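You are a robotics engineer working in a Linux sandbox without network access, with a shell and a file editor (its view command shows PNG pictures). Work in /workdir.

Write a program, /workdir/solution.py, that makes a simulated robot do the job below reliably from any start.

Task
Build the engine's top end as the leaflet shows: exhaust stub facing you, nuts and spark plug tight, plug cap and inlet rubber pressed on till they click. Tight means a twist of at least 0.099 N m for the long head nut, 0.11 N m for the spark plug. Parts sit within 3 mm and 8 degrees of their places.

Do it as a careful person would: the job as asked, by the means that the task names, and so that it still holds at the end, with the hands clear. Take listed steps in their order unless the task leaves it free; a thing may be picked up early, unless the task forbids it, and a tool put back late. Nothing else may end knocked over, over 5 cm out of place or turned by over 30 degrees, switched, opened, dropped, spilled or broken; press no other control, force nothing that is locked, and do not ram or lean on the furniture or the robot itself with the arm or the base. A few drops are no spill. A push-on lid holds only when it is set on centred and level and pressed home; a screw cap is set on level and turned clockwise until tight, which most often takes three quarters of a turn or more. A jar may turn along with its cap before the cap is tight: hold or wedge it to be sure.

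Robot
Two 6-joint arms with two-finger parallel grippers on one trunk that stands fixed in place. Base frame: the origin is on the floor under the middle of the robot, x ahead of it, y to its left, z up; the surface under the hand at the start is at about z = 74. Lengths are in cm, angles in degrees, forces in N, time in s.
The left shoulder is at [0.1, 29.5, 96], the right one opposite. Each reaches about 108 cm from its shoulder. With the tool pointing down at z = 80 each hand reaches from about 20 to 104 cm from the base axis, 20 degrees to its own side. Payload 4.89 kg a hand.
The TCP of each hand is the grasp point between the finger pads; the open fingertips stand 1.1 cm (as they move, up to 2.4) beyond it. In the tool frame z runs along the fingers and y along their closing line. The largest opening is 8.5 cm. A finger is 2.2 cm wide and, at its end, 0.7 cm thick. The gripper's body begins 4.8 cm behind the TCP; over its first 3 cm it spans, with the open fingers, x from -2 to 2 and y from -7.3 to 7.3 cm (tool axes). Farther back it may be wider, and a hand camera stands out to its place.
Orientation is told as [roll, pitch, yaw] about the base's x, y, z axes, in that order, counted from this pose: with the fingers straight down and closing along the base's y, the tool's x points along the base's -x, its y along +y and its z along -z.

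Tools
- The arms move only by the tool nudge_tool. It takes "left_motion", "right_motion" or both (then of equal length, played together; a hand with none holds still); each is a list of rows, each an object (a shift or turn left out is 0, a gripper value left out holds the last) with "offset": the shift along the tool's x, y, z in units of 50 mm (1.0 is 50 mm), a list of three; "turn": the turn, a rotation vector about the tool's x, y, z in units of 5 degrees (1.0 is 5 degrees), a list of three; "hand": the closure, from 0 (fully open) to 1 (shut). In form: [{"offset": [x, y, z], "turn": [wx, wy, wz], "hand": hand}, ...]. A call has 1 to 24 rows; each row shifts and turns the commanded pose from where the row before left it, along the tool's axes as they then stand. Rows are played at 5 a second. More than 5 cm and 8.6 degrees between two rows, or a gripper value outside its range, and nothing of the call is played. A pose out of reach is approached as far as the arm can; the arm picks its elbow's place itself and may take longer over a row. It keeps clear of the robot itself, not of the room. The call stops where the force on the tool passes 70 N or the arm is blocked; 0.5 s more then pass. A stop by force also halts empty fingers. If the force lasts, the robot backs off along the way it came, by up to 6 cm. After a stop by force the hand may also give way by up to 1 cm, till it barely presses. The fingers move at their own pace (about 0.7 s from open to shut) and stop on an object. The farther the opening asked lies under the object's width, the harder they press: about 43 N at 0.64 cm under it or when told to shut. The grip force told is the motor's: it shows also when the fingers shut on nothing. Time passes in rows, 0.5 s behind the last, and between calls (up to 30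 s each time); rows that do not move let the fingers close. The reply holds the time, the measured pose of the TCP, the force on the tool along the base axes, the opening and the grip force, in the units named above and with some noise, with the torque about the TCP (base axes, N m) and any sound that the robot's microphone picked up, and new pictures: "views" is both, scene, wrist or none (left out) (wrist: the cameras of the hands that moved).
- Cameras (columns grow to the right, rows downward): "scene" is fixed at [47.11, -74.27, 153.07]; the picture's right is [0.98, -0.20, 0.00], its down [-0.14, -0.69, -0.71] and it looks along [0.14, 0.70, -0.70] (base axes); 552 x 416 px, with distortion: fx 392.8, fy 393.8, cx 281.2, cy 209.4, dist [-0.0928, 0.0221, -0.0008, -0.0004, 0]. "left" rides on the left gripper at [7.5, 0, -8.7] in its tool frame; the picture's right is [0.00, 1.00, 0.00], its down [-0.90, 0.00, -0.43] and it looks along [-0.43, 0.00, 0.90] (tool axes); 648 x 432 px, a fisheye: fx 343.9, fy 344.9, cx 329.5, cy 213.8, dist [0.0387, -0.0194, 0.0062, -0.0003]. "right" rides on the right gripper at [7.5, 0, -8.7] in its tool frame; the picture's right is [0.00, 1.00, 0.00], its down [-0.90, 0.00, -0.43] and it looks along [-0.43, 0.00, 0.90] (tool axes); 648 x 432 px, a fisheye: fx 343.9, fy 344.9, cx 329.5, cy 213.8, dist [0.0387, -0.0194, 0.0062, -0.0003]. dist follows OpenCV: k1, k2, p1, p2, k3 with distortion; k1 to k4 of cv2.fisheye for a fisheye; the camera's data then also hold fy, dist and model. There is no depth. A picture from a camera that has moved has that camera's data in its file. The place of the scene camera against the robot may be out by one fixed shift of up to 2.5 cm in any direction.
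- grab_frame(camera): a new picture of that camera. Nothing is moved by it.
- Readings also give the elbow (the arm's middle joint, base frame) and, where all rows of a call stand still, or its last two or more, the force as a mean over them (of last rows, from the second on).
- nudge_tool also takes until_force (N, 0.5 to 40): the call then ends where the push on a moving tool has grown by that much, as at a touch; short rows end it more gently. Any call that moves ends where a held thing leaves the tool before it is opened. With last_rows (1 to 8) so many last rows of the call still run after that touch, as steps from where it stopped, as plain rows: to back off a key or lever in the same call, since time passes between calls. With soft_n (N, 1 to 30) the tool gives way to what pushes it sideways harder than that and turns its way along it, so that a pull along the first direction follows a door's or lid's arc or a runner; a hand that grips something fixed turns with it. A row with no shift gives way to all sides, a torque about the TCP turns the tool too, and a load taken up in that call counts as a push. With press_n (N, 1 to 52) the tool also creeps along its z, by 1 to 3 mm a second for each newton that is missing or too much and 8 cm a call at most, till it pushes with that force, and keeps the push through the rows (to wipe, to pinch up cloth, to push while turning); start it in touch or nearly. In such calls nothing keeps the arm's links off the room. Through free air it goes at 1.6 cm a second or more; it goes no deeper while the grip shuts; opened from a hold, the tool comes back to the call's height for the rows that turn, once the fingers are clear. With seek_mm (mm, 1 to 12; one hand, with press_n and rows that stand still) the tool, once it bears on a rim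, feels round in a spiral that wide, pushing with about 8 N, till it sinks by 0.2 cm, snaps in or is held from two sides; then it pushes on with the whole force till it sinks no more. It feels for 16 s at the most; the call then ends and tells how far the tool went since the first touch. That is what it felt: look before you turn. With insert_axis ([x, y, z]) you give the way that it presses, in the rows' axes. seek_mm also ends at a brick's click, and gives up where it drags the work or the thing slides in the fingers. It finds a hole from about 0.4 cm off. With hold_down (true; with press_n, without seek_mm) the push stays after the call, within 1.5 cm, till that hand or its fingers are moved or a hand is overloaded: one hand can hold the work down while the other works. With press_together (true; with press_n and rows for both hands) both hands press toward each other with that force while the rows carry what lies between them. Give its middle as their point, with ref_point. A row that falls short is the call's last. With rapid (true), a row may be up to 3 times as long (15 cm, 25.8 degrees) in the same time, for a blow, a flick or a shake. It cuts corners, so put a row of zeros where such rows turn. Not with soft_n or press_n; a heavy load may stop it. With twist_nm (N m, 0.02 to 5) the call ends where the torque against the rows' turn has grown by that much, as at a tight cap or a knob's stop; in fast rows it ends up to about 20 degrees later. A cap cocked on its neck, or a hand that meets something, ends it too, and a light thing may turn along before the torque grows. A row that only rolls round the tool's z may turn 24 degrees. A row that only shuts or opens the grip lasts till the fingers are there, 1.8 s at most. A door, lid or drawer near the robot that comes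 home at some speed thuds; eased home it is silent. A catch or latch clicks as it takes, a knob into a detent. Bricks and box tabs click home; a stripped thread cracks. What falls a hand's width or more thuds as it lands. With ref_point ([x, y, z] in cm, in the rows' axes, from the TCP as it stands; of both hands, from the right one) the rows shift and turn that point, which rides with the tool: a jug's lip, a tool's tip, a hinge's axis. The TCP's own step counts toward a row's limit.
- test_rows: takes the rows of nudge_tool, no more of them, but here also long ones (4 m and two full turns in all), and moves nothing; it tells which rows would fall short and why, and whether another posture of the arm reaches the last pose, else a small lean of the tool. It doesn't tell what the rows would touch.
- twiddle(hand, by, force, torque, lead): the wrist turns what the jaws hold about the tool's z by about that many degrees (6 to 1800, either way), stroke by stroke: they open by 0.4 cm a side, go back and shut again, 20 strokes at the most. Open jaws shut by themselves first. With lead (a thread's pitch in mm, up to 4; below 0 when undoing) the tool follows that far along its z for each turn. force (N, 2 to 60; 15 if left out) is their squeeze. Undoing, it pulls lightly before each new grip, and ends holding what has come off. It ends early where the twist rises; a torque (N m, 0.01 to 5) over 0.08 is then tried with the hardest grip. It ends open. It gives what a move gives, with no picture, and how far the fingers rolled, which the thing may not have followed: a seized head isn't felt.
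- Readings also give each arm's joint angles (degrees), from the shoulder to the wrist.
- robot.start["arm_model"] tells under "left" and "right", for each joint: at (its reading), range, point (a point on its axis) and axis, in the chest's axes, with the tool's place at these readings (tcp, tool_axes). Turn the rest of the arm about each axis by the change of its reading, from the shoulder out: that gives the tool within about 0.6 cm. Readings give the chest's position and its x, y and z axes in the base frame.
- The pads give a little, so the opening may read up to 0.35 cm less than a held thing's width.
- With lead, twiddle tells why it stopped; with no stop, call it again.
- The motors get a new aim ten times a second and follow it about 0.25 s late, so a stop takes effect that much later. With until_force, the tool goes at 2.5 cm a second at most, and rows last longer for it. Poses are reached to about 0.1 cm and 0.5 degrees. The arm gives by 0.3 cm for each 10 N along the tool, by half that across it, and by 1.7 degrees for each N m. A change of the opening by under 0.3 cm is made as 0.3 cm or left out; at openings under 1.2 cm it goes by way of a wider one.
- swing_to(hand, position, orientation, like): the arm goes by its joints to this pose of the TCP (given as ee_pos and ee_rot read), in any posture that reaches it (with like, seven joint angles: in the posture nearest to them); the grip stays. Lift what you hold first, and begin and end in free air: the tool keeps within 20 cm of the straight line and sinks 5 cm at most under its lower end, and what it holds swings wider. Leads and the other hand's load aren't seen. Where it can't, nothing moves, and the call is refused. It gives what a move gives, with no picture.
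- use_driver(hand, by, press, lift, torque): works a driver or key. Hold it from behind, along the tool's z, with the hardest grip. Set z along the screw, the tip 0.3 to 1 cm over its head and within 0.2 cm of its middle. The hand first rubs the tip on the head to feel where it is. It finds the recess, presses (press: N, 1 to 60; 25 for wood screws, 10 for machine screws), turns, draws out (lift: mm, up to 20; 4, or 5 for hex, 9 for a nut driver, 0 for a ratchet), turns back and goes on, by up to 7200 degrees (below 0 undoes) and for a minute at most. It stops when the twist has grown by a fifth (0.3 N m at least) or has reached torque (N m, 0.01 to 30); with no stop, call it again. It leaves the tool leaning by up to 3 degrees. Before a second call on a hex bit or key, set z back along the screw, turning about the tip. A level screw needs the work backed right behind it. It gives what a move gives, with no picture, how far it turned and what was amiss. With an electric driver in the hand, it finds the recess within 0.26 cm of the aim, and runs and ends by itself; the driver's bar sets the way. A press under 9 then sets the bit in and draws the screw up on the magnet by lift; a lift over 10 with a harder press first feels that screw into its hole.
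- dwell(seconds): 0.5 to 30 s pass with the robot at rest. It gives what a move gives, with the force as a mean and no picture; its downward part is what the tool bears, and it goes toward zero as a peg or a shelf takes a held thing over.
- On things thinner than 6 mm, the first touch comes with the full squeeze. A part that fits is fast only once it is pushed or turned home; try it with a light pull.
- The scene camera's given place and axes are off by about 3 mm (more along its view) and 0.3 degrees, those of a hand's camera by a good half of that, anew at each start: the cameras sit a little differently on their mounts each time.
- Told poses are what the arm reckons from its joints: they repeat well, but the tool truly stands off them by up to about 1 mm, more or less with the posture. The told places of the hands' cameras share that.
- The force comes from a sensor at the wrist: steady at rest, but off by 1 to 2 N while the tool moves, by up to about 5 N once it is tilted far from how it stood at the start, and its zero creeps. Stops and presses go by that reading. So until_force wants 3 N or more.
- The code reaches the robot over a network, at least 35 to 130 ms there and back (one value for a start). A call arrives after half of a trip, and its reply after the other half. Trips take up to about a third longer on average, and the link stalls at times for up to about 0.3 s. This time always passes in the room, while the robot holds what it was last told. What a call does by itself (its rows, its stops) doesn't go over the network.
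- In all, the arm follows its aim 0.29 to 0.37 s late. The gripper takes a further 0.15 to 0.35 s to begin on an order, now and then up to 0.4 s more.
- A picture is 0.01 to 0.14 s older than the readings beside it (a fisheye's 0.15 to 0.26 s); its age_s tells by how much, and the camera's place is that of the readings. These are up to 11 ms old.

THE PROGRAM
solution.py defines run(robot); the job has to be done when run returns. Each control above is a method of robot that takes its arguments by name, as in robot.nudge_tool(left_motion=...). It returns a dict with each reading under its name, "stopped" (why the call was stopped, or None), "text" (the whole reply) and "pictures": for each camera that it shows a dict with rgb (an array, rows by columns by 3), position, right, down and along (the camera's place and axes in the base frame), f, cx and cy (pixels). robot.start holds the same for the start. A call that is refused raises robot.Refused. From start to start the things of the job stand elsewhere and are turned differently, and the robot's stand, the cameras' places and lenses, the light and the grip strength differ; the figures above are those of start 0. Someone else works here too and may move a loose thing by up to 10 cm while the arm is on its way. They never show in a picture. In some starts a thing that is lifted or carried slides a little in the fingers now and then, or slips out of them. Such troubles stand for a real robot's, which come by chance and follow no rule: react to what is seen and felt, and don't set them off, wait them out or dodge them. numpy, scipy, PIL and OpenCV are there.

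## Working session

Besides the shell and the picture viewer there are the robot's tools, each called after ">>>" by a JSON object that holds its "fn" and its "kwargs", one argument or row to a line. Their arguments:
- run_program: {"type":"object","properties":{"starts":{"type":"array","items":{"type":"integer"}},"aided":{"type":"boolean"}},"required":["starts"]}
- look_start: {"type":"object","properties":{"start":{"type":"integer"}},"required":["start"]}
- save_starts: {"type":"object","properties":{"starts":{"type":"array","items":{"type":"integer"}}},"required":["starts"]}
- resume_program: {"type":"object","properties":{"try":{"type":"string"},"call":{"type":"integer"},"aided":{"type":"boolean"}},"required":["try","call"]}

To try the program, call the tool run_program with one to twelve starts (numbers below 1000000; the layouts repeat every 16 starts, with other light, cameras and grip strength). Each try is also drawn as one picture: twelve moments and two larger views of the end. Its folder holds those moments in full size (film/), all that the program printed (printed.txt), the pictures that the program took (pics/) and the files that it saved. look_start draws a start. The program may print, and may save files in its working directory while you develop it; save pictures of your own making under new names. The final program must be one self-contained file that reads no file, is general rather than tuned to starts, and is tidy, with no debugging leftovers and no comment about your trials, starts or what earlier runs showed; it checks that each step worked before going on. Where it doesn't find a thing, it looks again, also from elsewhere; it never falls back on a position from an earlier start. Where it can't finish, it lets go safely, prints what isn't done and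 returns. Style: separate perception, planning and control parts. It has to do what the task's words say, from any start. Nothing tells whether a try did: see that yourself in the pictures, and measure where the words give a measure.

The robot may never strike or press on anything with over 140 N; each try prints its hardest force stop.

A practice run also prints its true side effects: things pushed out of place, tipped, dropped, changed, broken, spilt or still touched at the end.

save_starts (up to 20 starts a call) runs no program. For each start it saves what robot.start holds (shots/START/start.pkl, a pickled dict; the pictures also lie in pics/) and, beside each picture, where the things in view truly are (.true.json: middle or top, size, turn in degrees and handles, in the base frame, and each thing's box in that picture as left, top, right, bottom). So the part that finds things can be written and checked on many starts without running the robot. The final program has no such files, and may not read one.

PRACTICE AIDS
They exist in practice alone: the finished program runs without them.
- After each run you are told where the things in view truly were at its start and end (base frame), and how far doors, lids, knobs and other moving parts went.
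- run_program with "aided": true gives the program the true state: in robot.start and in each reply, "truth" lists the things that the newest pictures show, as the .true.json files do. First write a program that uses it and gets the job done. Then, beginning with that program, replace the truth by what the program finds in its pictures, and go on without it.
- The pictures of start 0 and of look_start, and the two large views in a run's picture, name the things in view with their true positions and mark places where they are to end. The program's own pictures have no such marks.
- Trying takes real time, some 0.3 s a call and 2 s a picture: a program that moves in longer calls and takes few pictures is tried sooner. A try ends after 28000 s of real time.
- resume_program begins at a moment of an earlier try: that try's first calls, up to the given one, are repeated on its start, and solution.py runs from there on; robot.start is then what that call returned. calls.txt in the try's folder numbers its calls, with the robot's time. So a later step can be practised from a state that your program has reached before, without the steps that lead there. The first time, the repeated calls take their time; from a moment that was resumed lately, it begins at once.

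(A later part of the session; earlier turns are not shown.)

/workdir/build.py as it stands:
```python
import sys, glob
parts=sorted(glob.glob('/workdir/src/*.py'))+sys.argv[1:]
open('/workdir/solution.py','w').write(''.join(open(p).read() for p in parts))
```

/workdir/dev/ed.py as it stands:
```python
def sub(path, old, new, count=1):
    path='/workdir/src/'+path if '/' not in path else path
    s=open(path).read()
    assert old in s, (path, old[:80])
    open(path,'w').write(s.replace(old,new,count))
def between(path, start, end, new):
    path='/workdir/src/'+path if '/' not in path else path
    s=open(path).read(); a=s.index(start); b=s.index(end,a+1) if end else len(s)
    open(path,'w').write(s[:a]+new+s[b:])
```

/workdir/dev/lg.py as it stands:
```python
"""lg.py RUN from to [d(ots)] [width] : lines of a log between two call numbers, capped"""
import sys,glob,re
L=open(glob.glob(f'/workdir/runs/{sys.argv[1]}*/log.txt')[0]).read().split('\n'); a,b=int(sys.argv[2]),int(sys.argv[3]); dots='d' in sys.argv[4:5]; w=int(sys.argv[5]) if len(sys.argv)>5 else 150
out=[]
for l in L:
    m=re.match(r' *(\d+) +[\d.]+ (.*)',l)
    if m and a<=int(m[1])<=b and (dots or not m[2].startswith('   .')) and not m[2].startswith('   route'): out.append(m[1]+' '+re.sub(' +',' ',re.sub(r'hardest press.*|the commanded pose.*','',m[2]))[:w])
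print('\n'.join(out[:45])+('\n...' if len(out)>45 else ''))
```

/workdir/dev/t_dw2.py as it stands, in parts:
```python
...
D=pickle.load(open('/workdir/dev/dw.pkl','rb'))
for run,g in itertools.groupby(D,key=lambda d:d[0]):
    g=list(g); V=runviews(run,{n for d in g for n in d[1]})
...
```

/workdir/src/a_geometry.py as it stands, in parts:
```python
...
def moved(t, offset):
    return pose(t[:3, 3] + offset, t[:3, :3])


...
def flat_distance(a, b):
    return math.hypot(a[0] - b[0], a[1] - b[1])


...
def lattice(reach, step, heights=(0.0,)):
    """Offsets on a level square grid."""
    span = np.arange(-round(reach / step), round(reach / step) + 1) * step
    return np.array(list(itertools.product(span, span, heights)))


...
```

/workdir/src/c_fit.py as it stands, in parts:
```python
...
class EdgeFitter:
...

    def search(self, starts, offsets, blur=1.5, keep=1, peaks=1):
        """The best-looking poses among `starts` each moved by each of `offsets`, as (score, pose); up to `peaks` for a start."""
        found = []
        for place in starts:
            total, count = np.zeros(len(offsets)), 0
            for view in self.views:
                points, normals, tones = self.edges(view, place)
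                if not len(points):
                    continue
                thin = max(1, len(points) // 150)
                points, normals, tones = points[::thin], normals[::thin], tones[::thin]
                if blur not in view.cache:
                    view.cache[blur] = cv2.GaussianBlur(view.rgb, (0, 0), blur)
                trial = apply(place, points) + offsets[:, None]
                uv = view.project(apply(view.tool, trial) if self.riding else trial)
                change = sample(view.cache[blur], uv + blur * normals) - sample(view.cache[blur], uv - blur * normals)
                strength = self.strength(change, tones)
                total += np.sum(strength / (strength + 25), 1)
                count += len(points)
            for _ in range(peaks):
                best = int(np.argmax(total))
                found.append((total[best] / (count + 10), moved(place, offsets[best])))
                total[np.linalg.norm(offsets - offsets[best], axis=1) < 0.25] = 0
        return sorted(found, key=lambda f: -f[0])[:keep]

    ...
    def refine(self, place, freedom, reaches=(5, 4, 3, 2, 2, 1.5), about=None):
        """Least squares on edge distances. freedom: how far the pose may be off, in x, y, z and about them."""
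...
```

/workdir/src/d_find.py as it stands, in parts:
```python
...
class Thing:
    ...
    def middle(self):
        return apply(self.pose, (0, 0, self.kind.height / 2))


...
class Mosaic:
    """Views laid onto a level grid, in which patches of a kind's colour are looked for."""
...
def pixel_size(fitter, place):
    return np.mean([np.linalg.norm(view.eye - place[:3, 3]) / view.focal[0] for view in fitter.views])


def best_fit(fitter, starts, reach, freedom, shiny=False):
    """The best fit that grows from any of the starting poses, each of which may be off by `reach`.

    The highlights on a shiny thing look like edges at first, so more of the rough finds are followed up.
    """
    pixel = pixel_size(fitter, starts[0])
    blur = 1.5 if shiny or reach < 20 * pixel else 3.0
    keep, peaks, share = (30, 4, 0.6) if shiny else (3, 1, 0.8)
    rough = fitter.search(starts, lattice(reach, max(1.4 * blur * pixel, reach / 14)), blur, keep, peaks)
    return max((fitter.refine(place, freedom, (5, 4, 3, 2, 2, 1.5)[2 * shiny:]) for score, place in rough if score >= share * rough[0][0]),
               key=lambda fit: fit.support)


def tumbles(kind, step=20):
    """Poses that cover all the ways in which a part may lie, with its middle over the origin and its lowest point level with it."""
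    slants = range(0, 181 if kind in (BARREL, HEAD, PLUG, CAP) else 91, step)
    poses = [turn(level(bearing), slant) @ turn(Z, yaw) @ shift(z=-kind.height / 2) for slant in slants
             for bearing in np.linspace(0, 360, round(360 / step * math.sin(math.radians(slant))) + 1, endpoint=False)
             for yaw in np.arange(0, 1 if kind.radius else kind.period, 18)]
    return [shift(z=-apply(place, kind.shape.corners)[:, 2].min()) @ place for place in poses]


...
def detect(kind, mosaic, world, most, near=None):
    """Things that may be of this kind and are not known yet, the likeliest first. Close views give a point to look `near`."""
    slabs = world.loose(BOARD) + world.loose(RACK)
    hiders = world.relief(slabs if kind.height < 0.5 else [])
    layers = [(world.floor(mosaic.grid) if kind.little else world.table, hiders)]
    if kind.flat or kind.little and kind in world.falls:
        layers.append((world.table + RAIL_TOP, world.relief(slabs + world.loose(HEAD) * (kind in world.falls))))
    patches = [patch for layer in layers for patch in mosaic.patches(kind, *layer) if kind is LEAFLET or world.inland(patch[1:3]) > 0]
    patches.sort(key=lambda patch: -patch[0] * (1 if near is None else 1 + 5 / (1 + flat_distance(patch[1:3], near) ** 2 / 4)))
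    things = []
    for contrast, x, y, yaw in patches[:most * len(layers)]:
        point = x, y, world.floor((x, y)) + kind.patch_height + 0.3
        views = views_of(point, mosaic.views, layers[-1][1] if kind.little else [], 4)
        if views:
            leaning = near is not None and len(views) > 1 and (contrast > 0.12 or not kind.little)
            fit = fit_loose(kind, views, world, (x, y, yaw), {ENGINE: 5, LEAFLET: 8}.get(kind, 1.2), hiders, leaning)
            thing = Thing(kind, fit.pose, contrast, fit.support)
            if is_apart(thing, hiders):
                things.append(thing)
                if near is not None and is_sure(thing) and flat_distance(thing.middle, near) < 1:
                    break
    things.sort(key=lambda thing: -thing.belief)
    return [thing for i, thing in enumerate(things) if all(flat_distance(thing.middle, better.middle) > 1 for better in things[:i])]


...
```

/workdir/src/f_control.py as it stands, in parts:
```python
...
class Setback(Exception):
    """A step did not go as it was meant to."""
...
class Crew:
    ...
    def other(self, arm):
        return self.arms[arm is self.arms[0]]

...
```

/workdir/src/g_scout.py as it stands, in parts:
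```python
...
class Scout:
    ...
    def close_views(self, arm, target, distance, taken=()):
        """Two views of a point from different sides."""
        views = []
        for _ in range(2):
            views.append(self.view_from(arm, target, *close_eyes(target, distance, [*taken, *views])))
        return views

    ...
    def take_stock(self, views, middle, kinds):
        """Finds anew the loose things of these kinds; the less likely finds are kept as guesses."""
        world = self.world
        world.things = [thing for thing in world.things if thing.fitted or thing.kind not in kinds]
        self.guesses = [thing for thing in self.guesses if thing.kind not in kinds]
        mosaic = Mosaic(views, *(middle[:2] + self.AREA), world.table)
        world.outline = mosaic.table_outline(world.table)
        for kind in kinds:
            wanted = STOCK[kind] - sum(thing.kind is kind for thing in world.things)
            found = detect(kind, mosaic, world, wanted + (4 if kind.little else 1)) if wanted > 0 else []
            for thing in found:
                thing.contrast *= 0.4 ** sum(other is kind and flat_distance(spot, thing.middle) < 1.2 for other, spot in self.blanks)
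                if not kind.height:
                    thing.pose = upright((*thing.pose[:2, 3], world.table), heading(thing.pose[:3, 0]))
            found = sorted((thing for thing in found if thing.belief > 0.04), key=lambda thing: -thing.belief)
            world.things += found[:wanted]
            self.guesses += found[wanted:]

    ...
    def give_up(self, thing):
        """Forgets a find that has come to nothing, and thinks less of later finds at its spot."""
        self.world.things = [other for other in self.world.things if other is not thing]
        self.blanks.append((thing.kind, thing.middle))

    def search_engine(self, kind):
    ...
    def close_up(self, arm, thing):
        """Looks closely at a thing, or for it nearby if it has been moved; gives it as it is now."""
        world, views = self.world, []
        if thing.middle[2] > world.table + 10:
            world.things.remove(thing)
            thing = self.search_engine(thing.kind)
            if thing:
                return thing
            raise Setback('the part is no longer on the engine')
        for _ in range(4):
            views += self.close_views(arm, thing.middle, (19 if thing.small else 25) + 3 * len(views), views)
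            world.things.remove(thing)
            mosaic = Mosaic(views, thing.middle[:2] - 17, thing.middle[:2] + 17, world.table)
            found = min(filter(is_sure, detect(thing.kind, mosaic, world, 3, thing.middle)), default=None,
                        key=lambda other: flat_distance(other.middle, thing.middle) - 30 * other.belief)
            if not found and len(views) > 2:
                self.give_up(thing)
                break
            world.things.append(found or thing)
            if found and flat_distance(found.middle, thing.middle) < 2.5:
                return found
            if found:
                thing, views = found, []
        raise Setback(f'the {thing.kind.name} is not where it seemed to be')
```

```bash
cd /workdir && pkill -f t_dw2; python3 - <<'E'
exec(open('dev/ed.py').read())
sub('c_fit.py','''    def search(self, starts, offsets, blur=1.5, keep=1, peaks=1):
        """The best-looking poses among `starts` each moved by each of `offsets`, as (score, pose); up to `peaks` for a start."""''','''    def search(self, starts, offsets, blur=1.5, keep=1):
        """The best-looking poses among `starts` each moved by each of `offsets`, as (score, pose)."""''')
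sub('c_fit.py','''            for _ in range(peaks):
                best = int(np.argmax(total))
                found.append((total[best] / (count + 10), moved(place, offsets[best])))
                total[np.linalg.norm(offsets - offsets[best], axis=1) < 0.25] = 0
''','''            best = int(np.argmax(total))
            found.append((total[best] / (count + 10), moved(place, offsets[best])))
''')
between('d_find.py','def best_fit(','def tumbles','''def best_fit(fitter, starts, reach, freedom, shiny=False):
    """The best fit that grows from any of the starting poses, each of which may be off by `reach`.

    The highlight on a shiny thing looks like an edge at first, so more finds are followed up, and the poses beside them too.
    """
    pixel = pixel_size(fitter, starts[0])
    blur = 1.5 if reach < 20 * pixel else 3.0
    rough = fitter.search(starts, lattice(reach, max(1.4 * blur * pixel, reach / 14)), blur, keep=9 if shiny else 3)
    fits = sorted((fitter.refine(place, freedom) for score, place in rough if shiny or score >= 0.8 * rough[0][0]),
                  key=lambda fit: -fit.support)
    if shiny and fits[0].support < 0.8:
        fits += [fitter.refine(moved(fit.pose, offset), freedom, (3, 2, 2, 1.5)) for fit in fits[:3] for offset in lattice(0.3, 0.3)]
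    return max(fits, key=lambda fit: fit.support)


''')
E
grep -n "def lattice" -A8 src/a_geometry.py; sed -i 's/^for run,g in itertools.groupby(D/if len(sys.argv)>1: D=[d for d in D if d[0][-2:] in sys.argv[1:]]\nfor run,g in itertools.groupby(D/' dev/t_dw2.py; OMP_NUM_THREADS=1 timeout 570 python3 dev/t_dw2.py 34 50 36 | grep -v "S c0.[3-9]" | cut -c1-120
```

```text
101:def lattice(reach, step, heights=(0.0,)):
102-    """Offsets on a level square grid."""
103-    span = np.arange(-round(reach / step), round(reach / step) + 1) * step
104-    return np.array(list(itertools.product(span, span, heights)))
105-
106-
107-def circle(radius, x=0.0, y=0.0, corners=32, phase=0.0):
108-    a = np.radians(phase) + np.arange(corners) * 2 * np.pi / corners
109-    return np.c_[x + radius * np.cos(a), y + radius * np.sin(a)]
21 34 25 near | T0.02L c0.14 s0.71 4s
21 34 27 near | T0.12L c0.31 s0.61 4s
21 34 29 (97,47) | (85,43)L c0.43 s0.47 ; (92,48)L c0.16 s0.28 ; (97,48)L c0.12 s0.34 9s
21 34 31 (97,47) | (94,48)L c0.17 s0.41 ; (96,46)L c0.12 s0.39 ; (83,41)L c0.09 s0.45 7s
21 34 41 (59,20) | (49,16)L c0.17 s0.65 1s
21 34 43 (49,16) | (34,5)L c0.30 s0.75 ; (48,18)L c0.12 s0.38 ; (49,17)S c0.06 s0.26 6s
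21 34 45 (49,16) | (36,8)L c0.23 s0.71 ; (35,4)L c0.28 s0.47 ; (49,15)L c0.06 s0.37 3s
21 34 47 (67,48) | (82,41)L c0.15 s0.52 ; (68,48)L c0.05 s0.47 ; (65,48)L c0.04 s0.43 3s
21 34 49 (67,48) | (48,36)L c0.24 s0.43 ; (70,49)L c0.16 s0.27 ; (67,48)L c0.09 s0.34 8s
21 34 51 (74,48) | (74,48)S c0.09 s0.50 ; (75,48)L c0.06 s0.49 3s
21 34 53 (74,48) | (92,49)L c0.26 s0.44 ; (75,48)L c0.22 s0.36 ; (73,47)L c0.06 s0.44 5s
21 34 63 near | T0.07L c0.16 s0.80 4s
21 34 65 (49,-14) | (47,-15)L c0.09 s0.39 ; (48,-15)L c0.07 s0.34 2s
21 34 67 (65,-19) | (58,-7)L c0.23 s0.85 ; T0.25L c0.32 s0.59 5s
21 34 69 near | (54,-1)L c0.20 s0.87 ; T0.40L c0.18 s0.50 5s
21 34 71 near | T0.02L c0.18 s0.76 4s
21 34 73 near | T0.18L c0.30 s0.68 4s
29 50 27 near | T0.11L c0.14 s0.79 5s
29 50 29 near | T0.11L c0.31 s0.77 5s
29 50 33 (72,3) | (73,-15)L c0.30 s0.67 ; (81,21)L c0.37 s0.53 ; (85,19)L c0.17 s0.59 3s
29 50 35 (74,-15) | (90,-28)L c0.17 s0.51 5s
29 50 37 (74,-15) | (90,-28)L c0.16 s0.80 ; (69,-11)L c0.10 s0.54 3s
29 50 43 (95,47) | (92,50)L c0.15 s0.39 ; (97,49)L c0.12 s0.32 ; (100,48)L c0.10 s0.30 5s
29 50 45 (95,47) | (93,48)L c0.24 s0.39 ; (83,41)L c0.13 s0.61 ; (89,42)L c0.14 s0.58 7s
29 50 55 (92,-27) | (75,-25)L c0.25 s0.74 ; (90,-28)L c0.12 s0.30 2s
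29 50 57 (92,-27) | (80,-12)L c0.17 s0.62 ; (90,-28)L c0.09 s0.48 2s
29 50 67 (93,-10) | (94,-9)L c0.07 s0.35 1s
29 50 69 (93,-10) | (92,-27)L c0.30 s0.49 ; (93,-10)L c0.09 s0.33 2s
29 50 79 (80,47) | (81,48)L c0.12 s0.29 ; (77,48)L c0.06 s0.38 ; (81,49)L c0.05 s0.31 6s
29 50 81 (80,47) | (83,41)L c0.13 s0.68 ; (80,48)L c0.10 s0.42 ; (75,48)L c0.10 s0.36 6s
34 34 23 near | T0.01L c0.14 s0.70 4s
34 34 25 (75,-24) | T0.29L c0.35 s0.71 ; (75,-25)L c0.08 s0.62 3s
34 34 27 near | T0.04L c0.14 s0.72 4s
34 34 29 (58,-7) | T0.06L c0.27 s0.68 4s
34 34 31 near | T0.03L c0.12 s0.75 4s
34 34 33 (75,-24) | T0.36L c0.35 s0.72 ; (75,-25)L c0.07 s0.55 4s
34 34 35 near | T0.03L c0.15 s0.83 4s
34 34 37 (54,-2) | T0.05L c0.33 s0.65 1s
34 34 39 near | T0.01L c0.13 s0.77 4s
34 34 61 (49,-14) | (40,-32)L c0.25 s0.49 ; (48,-15)L c0.08 s0.34 4s
34 34 63 (49,-14) | (35,-4)L c0.25 s0.69 ; (47,-15)L c0.09 s0.38 4s
34 34 65 (49,-14) | (35,-22)L c0.26 s0.74 ; (49,-15)L c0.18 s0.51 ; (49,-11)L c0.10 s0.45 5s
34 34 67 (96,47) | (85,43)L c0.24 s0.50 ; (92,50)L c0.20 s0.36 ; (96,48)L c0.17 s0.34 9s
34 34 69 (85,43) | (84,29)L c0.32 s0.56 ; (88,26)L c0.32 s0.48 ; (83,41)L c0.15 s0.46 7s
34 34 71 (84,29) | (83,29)L c0.17 s0.50 ; (85,35)L c0.15 s0.33 ; (81,27)L c0.07 s0.40 7s
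34 36 24 (66,0) | (74,17)L c0.46 s0.71 ; (66,5)L c0.31 s0.84 ; (74,-16)L c0.31 s0.74 5s
34 36 26 (66,5) | (69,16)L c0.32 s0.61 ; (67,6)L c0.31 s0.54 9s
34 36 29 (67,5) | (66,5)L c0.32 s0.80 4s
34 36 31 (63,-10) | (66,5)L c0.47 s0.70 ; (49,0)L c0.21 s0.67 ; (47,-18)L c0.20 s0.66 3s
34 36 33 (66,5) | (66,5)L c0.28 s0.83 4s
34 36 39 (67,5) | (69,16)L c0.60 s0.70 ; (76,16)L c0.28 s0.45 2s
34 36 41 (69,16) | (80,19)L c0.18 s0.49 ; (69,17)L c0.21 s0.41 ; (77,20)L c0.14 s0.54 7s
34 36 43 (79,33) | (82,35)L c0.12 s0.61 ; (81,34)L c0.11 s0.53 ; (77,34)L c0.06 s0.55 4s
34 36 45 (82,35) | (82,34)L c0.21 s0.57 4s
34 36 63 (69,16) | (69,16)L c0.25 s0.72 4s
34 36 65 (74,23) | (72,20)L c0.17 s0.67 ; (83,34)L c0.21 s0.46 ; (79,33)L c0.17 s0.48 10s
34 36 67 (72,20) | (72,20)L c0.17 s0.83 5s
34 36 69 (72,20) | (72,20)L c0.42 s0.76 4s
34 36 73 (58,-6) | (58,-6)L c0.28 s0.86 1s
34 36 75 (49,1) | (58,-6)L c0.60 s0.84 ; (37,-15)L c0.35 s0.47 ; (48,6)L c0.21 s0.44 7s
34 36 77 (58,-6) | (58,-6)L c0.24 s0.84 5s
```

```bash
cd /workdir && python3 - <<'E'
exec(open('dev/ed.py').read())
sub('d_find.py','{ENGINE: 5, LEAFLET: 8}.get(kind, 1.2)','{ENGINE: 5, LEAFLET: 8, DOWEL: 0.7}.get(kind, 1.2)')
E
(OMP_NUM_THREADS=1 timeout 400 python3 dev/t_dw3.py > /tmp/dw3.txt 2>&1 &); OMP_NUM_THREADS=1 timeout 500 python3 dev/t_dw2.py 34 50 36 54 38 35 > /tmp/dw_new.txt; grep "near\|^34 36" /tmp/dw_new.txt | cut -c1-100; cut -c1-8,63- /tmp/dw3.txt
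```

```text
21 34 18 near | T0.07S c0.42 s0.88 2s
21 34 25 near | T0.02L c0.14 s0.71 6s
21 34 27 near | T0.12L c0.31 s0.61 6s
21 34 63 near | (75,-24)L c0.34 s0.62 ; T0.46L c0.16 s0.47 8s
21 34 69 near | (54,-1)L c0.20 s0.84 ; T0.40L c0.18 s0.49 10s
21 34 71 near | T0.02L c0.18 s0.75 5s
21 34 73 near | T0.18L c0.30 s0.68 4s
21 35 18 near | T0.10S c0.46 s0.72 4s
21 35 25 near | T0.09S c0.53 s0.94 2s
21 36 21 near | T0.07S c0.37 s0.84 4s
21 36 28 near | T0.03S c0.54 s0.78 5s
21 38 25 near | T0.06S c0.52 s0.89 1s
21 38 32 near | T0.07S c0.35 s0.68 3s
29 50 21 near | T0.06S c0.35 s0.85 3s
29 50 27 near | T0.11L c0.14 s0.79 5s
29 50 29 near | T0.11L c0.31 s0.77 4s
29 54 36 near | T0.06S c0.52 s0.70 4s
29 54 38 near | T0.05S c0.54 s0.69 3s
29 54 44 near | T0.06S c0.32 s0.82 3s
29 54 47 near | T0.10S c0.31 s0.69 3s
34 34 17 near | T0.08S c0.45 s0.87 1s
34 34 23 near | T0.01L c0.14 s0.69 4s
34 34 27 near | T0.04L c0.14 s0.72 4s
34 34 31 near | T0.03L c0.12 s0.75 6s
34 34 35 near | T0.03L c0.15 s0.81 3s
34 34 39 near | T0.01L c0.13 s0.77 4s
34 35 17 near | T0.12S c0.47 s0.65 4s
34 35 23 near | T0.10S c0.53 s0.92 2s
34 36 20 near | T0.04S c0.56 s0.83 6s
34 36 24 (66,0) | (74,17)L c0.46 s0.71 ; (66,5)L c0.31 s0.83 ; (74,-16)L c0.31 s0.64 7s
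34 36 26 (66,5) | (66,5)L c0.31 s0.79 6s
34 36 29 (67,5) | (66,5)L c0.32 s0.80 5s
34 36 31 (63,-10) | (66,5)L c0.47 s0.70 ; (49,0)L c0.21 s0.68 ; (47,-18)L c0.20 s0.65 3s
34 36 33 (66,5) | (66,5)L c0.28 s0.82 3s
34 36 39 (67,5) | (69,16)L c0.60 s0.70 ; (76,16)L c0.28 s0.45 2s
34 36 41 (69,16) | (80,19)L c0.18 s0.49 ; (69,17)L c0.21 s0.41 ; (77,20)L c0.14 s0.44 7s
34 36 43 (79,33) | (82,34)L c0.12 s0.54 ; (79,34)L c0.11 s0.47 ; (78,34)L c0.06 s0.53 4s
34 36 45 (82,35) | (82,34)L c0.21 s0.57 5s
34 36 63 (69,16) | (69,16)L c0.25 s0.73 5s
34 36 65 (74,23) | (72,20)L c0.17 s0.67 ; (82,34)L c0.21 s0.46 ; (79,33)L c0.17 s0.48 16s
34 36 67 (72,20) | (72,20)L c0.17 s0.84 3s
34 36 69 (72,20) | (72,20)L c0.42 s0.76 3s
34 36 73 (58,-6) | (58,-6)L c0.28 s0.87 1s
34 36 75 (49,1) | (58,-6)L c0.60 s0.84 ; (38,-17)L c0.35 s0.55 ; (49,5)L c0.21 s0.40 6s
34 36 77 (58,-6) | (58,-6)L c0.24 s0.84 3s
34 38 17 near | T0.01S c0.48 s0.62 3s
34 38 19 near | T0.04S c0.36 s0.62 3s
34 38 22 near | T0.06S c0.52 s0.69 3s
34 38 28 near | T0.08S c0.37 s0.70 3s
29 37 2 T45 T43 22 08 13s
29 43 2 T41 T28 20 20 15 12 14s
29 46 2 T28 T27 14 06 17s
29 48 2 T44 T35 08 07 25s
29 49 2 T34 T34 23 13 13 17s
29 50 2 T26 T20 12 08 18s
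29 52 2 T39 T33 15 12 11 16s
29 54 2 T30 24 T19 07 20s
34 32 2 T42 T33 11 11 09 18s
34 33 2 T40 T32 13 12 12 16s
34 34 2 T25 T22 11 09 33s
34 35 2 T33 T32 20 11 09 7s
34 36 2 T39 T39 20 19 11 13s
34 37 2 T42 T39 22 18 08 16s
34 38 2 T34 21 T19 06 20s
34 40 2 T41 T28 15 09 11s
34 41 2 T42 T37 28 18 12 16s
34 43 2 T38 31 T28 20 11 18s
34 44 2 T38 T33 21 15 11 14s
34 45 2 T31 T27 19 13 07 06 20s
```

```bash
cd /workdir && python3 - <<'E'
exec(open('dev/ed.py').read())
between('g_scout.py','        for _ in range(4):\n            views += self.close_views(arm, thing.middle',None,'''        for _ in range(7):
            views += self.close_views(arm, thing.middle, (19 if thing.small else 25) + 3 * len(views), views)
            world.things.remove(thing)
            finds = detect(thing.kind, Mosaic(views, thing.middle[:2] - 17, thing.middle[:2] + 17, world.table), world, 3, thing.middle)
            self.doubt(other for other in finds if flat_distance(other.middle, thing.middle) >= 2.5)
            found = min(filter(is_sure, finds), default=None, key=lambda other: flat_distance(other.middle, thing.middle) - 30 * other.belief)
            if found and flat_distance(found.middle, thing.middle) < 2.5:
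                world.things.append(found)
                return found
            if len(views) > 2:
                self.give_up(thing)
                if not found:
                    break
                thing, views = found, []
            world.things.append(thing)
        raise Setback(f'the {thing.kind.name} is not where it seemed to be')
''')
sub('g_scout.py','''            for thing in found:
                thing.contrast *= 0.4 ** sum(other is kind and flat_distance(spot, thing.middle) < 1.2 for other, spot in self.blanks)
                if not kind.height:
''','''            self.doubt(found)
            for thing in found:
                if not kind.height:
''')
sub('g_scout.py','''        """Forgets a find that has come to nothing, and thinks less of later finds at its spot."""
        self.world.things = [other for other in self.world.things if other is not thing]
        self.blanks.append((thing.kind, thing.middle))
''','''        """Forgets a find that has come to nothing."""
        self.world.things = [other for other in self.world.things if other is not thing]
        self.blanks.append((thing.kind, thing.middle))

    def doubt(self, finds):
        """Thinks less of finds at spots where others have come to nothing."""
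        for thing in finds:
            thing.contrast *= 0.4 ** sum(kind is thing.kind and flat_distance(spot, thing.middle) < 1.2 for kind, spot in self.blanks)
''')
sub('g_scout.py','''            found = min(filter(is_sure, finds), default=None, key=lambda other: flat_distance(other.middle, thing.middle) - 30 * other.belief)
''','''            found = min(filter(is_sure, finds), default=None,
                        key=lambda other: flat_distance(other.middle, thing.middle) - 30 * other.belief)
''')
E
python3 build.py dev/trace.py && python3 dev/lint.py | head; ./bak.sh dowel_feel; python3 dev/lg.py 034_start33 491 566 n 150 | grep -v "again\|held" | head -30; grep -B3 "no free way" runs/034_start36/log.txt | sed 's/  */ /g' | cut -c1-150 | head
```

```text
unused local around in patches
unused local alike in rests
unused local ends in rests
unused local middle in wobbles
unused local floors in detect_aloft
unused local pads in fit_held
unused local down in fit_held
unused local elbow in __init__
unused local forearm_end in __init__
unused local knuckle in __init__
491 ==== head nut (-2.9, 2.9)
491 plan right cost 1.72 lean 30 open 2.8 direct True
497 detect head nut v[84, 85]: [ 80.79 -17.74 75.4 ] c0.68 s0.76 z-0.02
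497 plan right cost 2.23 lean 29 open 2.8 direct True
497 -- pick [ 80.79 -17.74 75.4 ] z-0.02
504 SETBACK the fingers met something on their way down
504 plan right cost 2.82 lean 29 open 2.8 direct True
511 detect head nut v[87, 88]: [ 80.75 -17.78 75.42] c0.71 s0.78 z0.01
511 plan right cost 2.89 lean 51 open 2.8 direct True
511 -- pick [ 80.75 -17.78 75.42] z0.01
520 SETBACK the fingers met something on their way down
520 plan right cost 2.97 lean 31 open 2.8 direct True
526 detect head nut v[90, 91]: [ 80.75 -17.74 75.52] c0.69 s0.72 z-0.00
526 plan right cost 2.25 lean 30 open 2.8 direct True
526 -- pick [ 80.75 -17.74 75.52] z-0.00
537 SETBACK the fingers met something on their way down
537 plan right cost 2.82 lean 50 open 2.8 direct True
544 detect head nut v[93, 94]: [ 80.74 -17.79 75.52] c0.70 s0.73 z-0.00
544 plan right cost 2.75 lean 50 open 2.8 direct True
544 -- shove [ 80.74 -17.79 75.52]
549 SETBACK the fingers met something on their way down
549 -- pick [ 80.74 -17.79 75.52] z-0.00
563 engine v97 d[-0.02 -0.05] at [79.49 2.89]
566 engine v98 d[-0.02 0. ] at [79.49 2.9 ]
 305 759.3 . l 7 {'until_force': 5} [73.2 19.28 76.62] w 2.6 g 0.2 F [-0.8 0.9 -1.1] Tz -0.01 
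 306 761.0 . l 2 [73.2 19.27 76.63] w 1.12 g 42.1 F [-0.6 0.7 -0.9] Tz -0.02 
 310 765.1 held v72 s0.79 n53 d[0.06 0. 0. ] a0.4
 310 765.1 SETBACK the left arm has no free way
```

```bash
cd /workdir && ls && wc -l src/*.py && python3 build.py dev/trace.py && python3 dev/lint.py | tail -5; ls runs 2>/dev/null | tail -5
```

```text
__pycache__
bak
bak.sh
build.py
dev
log.txt
mont.py
pics
pr.sh
runs
shots
solution.py
src
start0
v
   266 src/a_geometry.py
   273 src/b_shapes.py
   184 src/c_fit.py
   323 src/d_find.py
   157 src/e_plan1.py
    40 src/e_plan2_sight.py
   402 src/e_plan3_grasp.py
   241 src/f_control.py
   173 src/g_scout.py
   435 src/h_job.py
  2494 total
lone attr self.robot.Refused
lone attr self.readings.update
lone attr kind.yaws.stop
lone attr self.steps.pop
lines 2567 longest 309
034_start44
034_start45
035_start44
036_start44
037_start37
```

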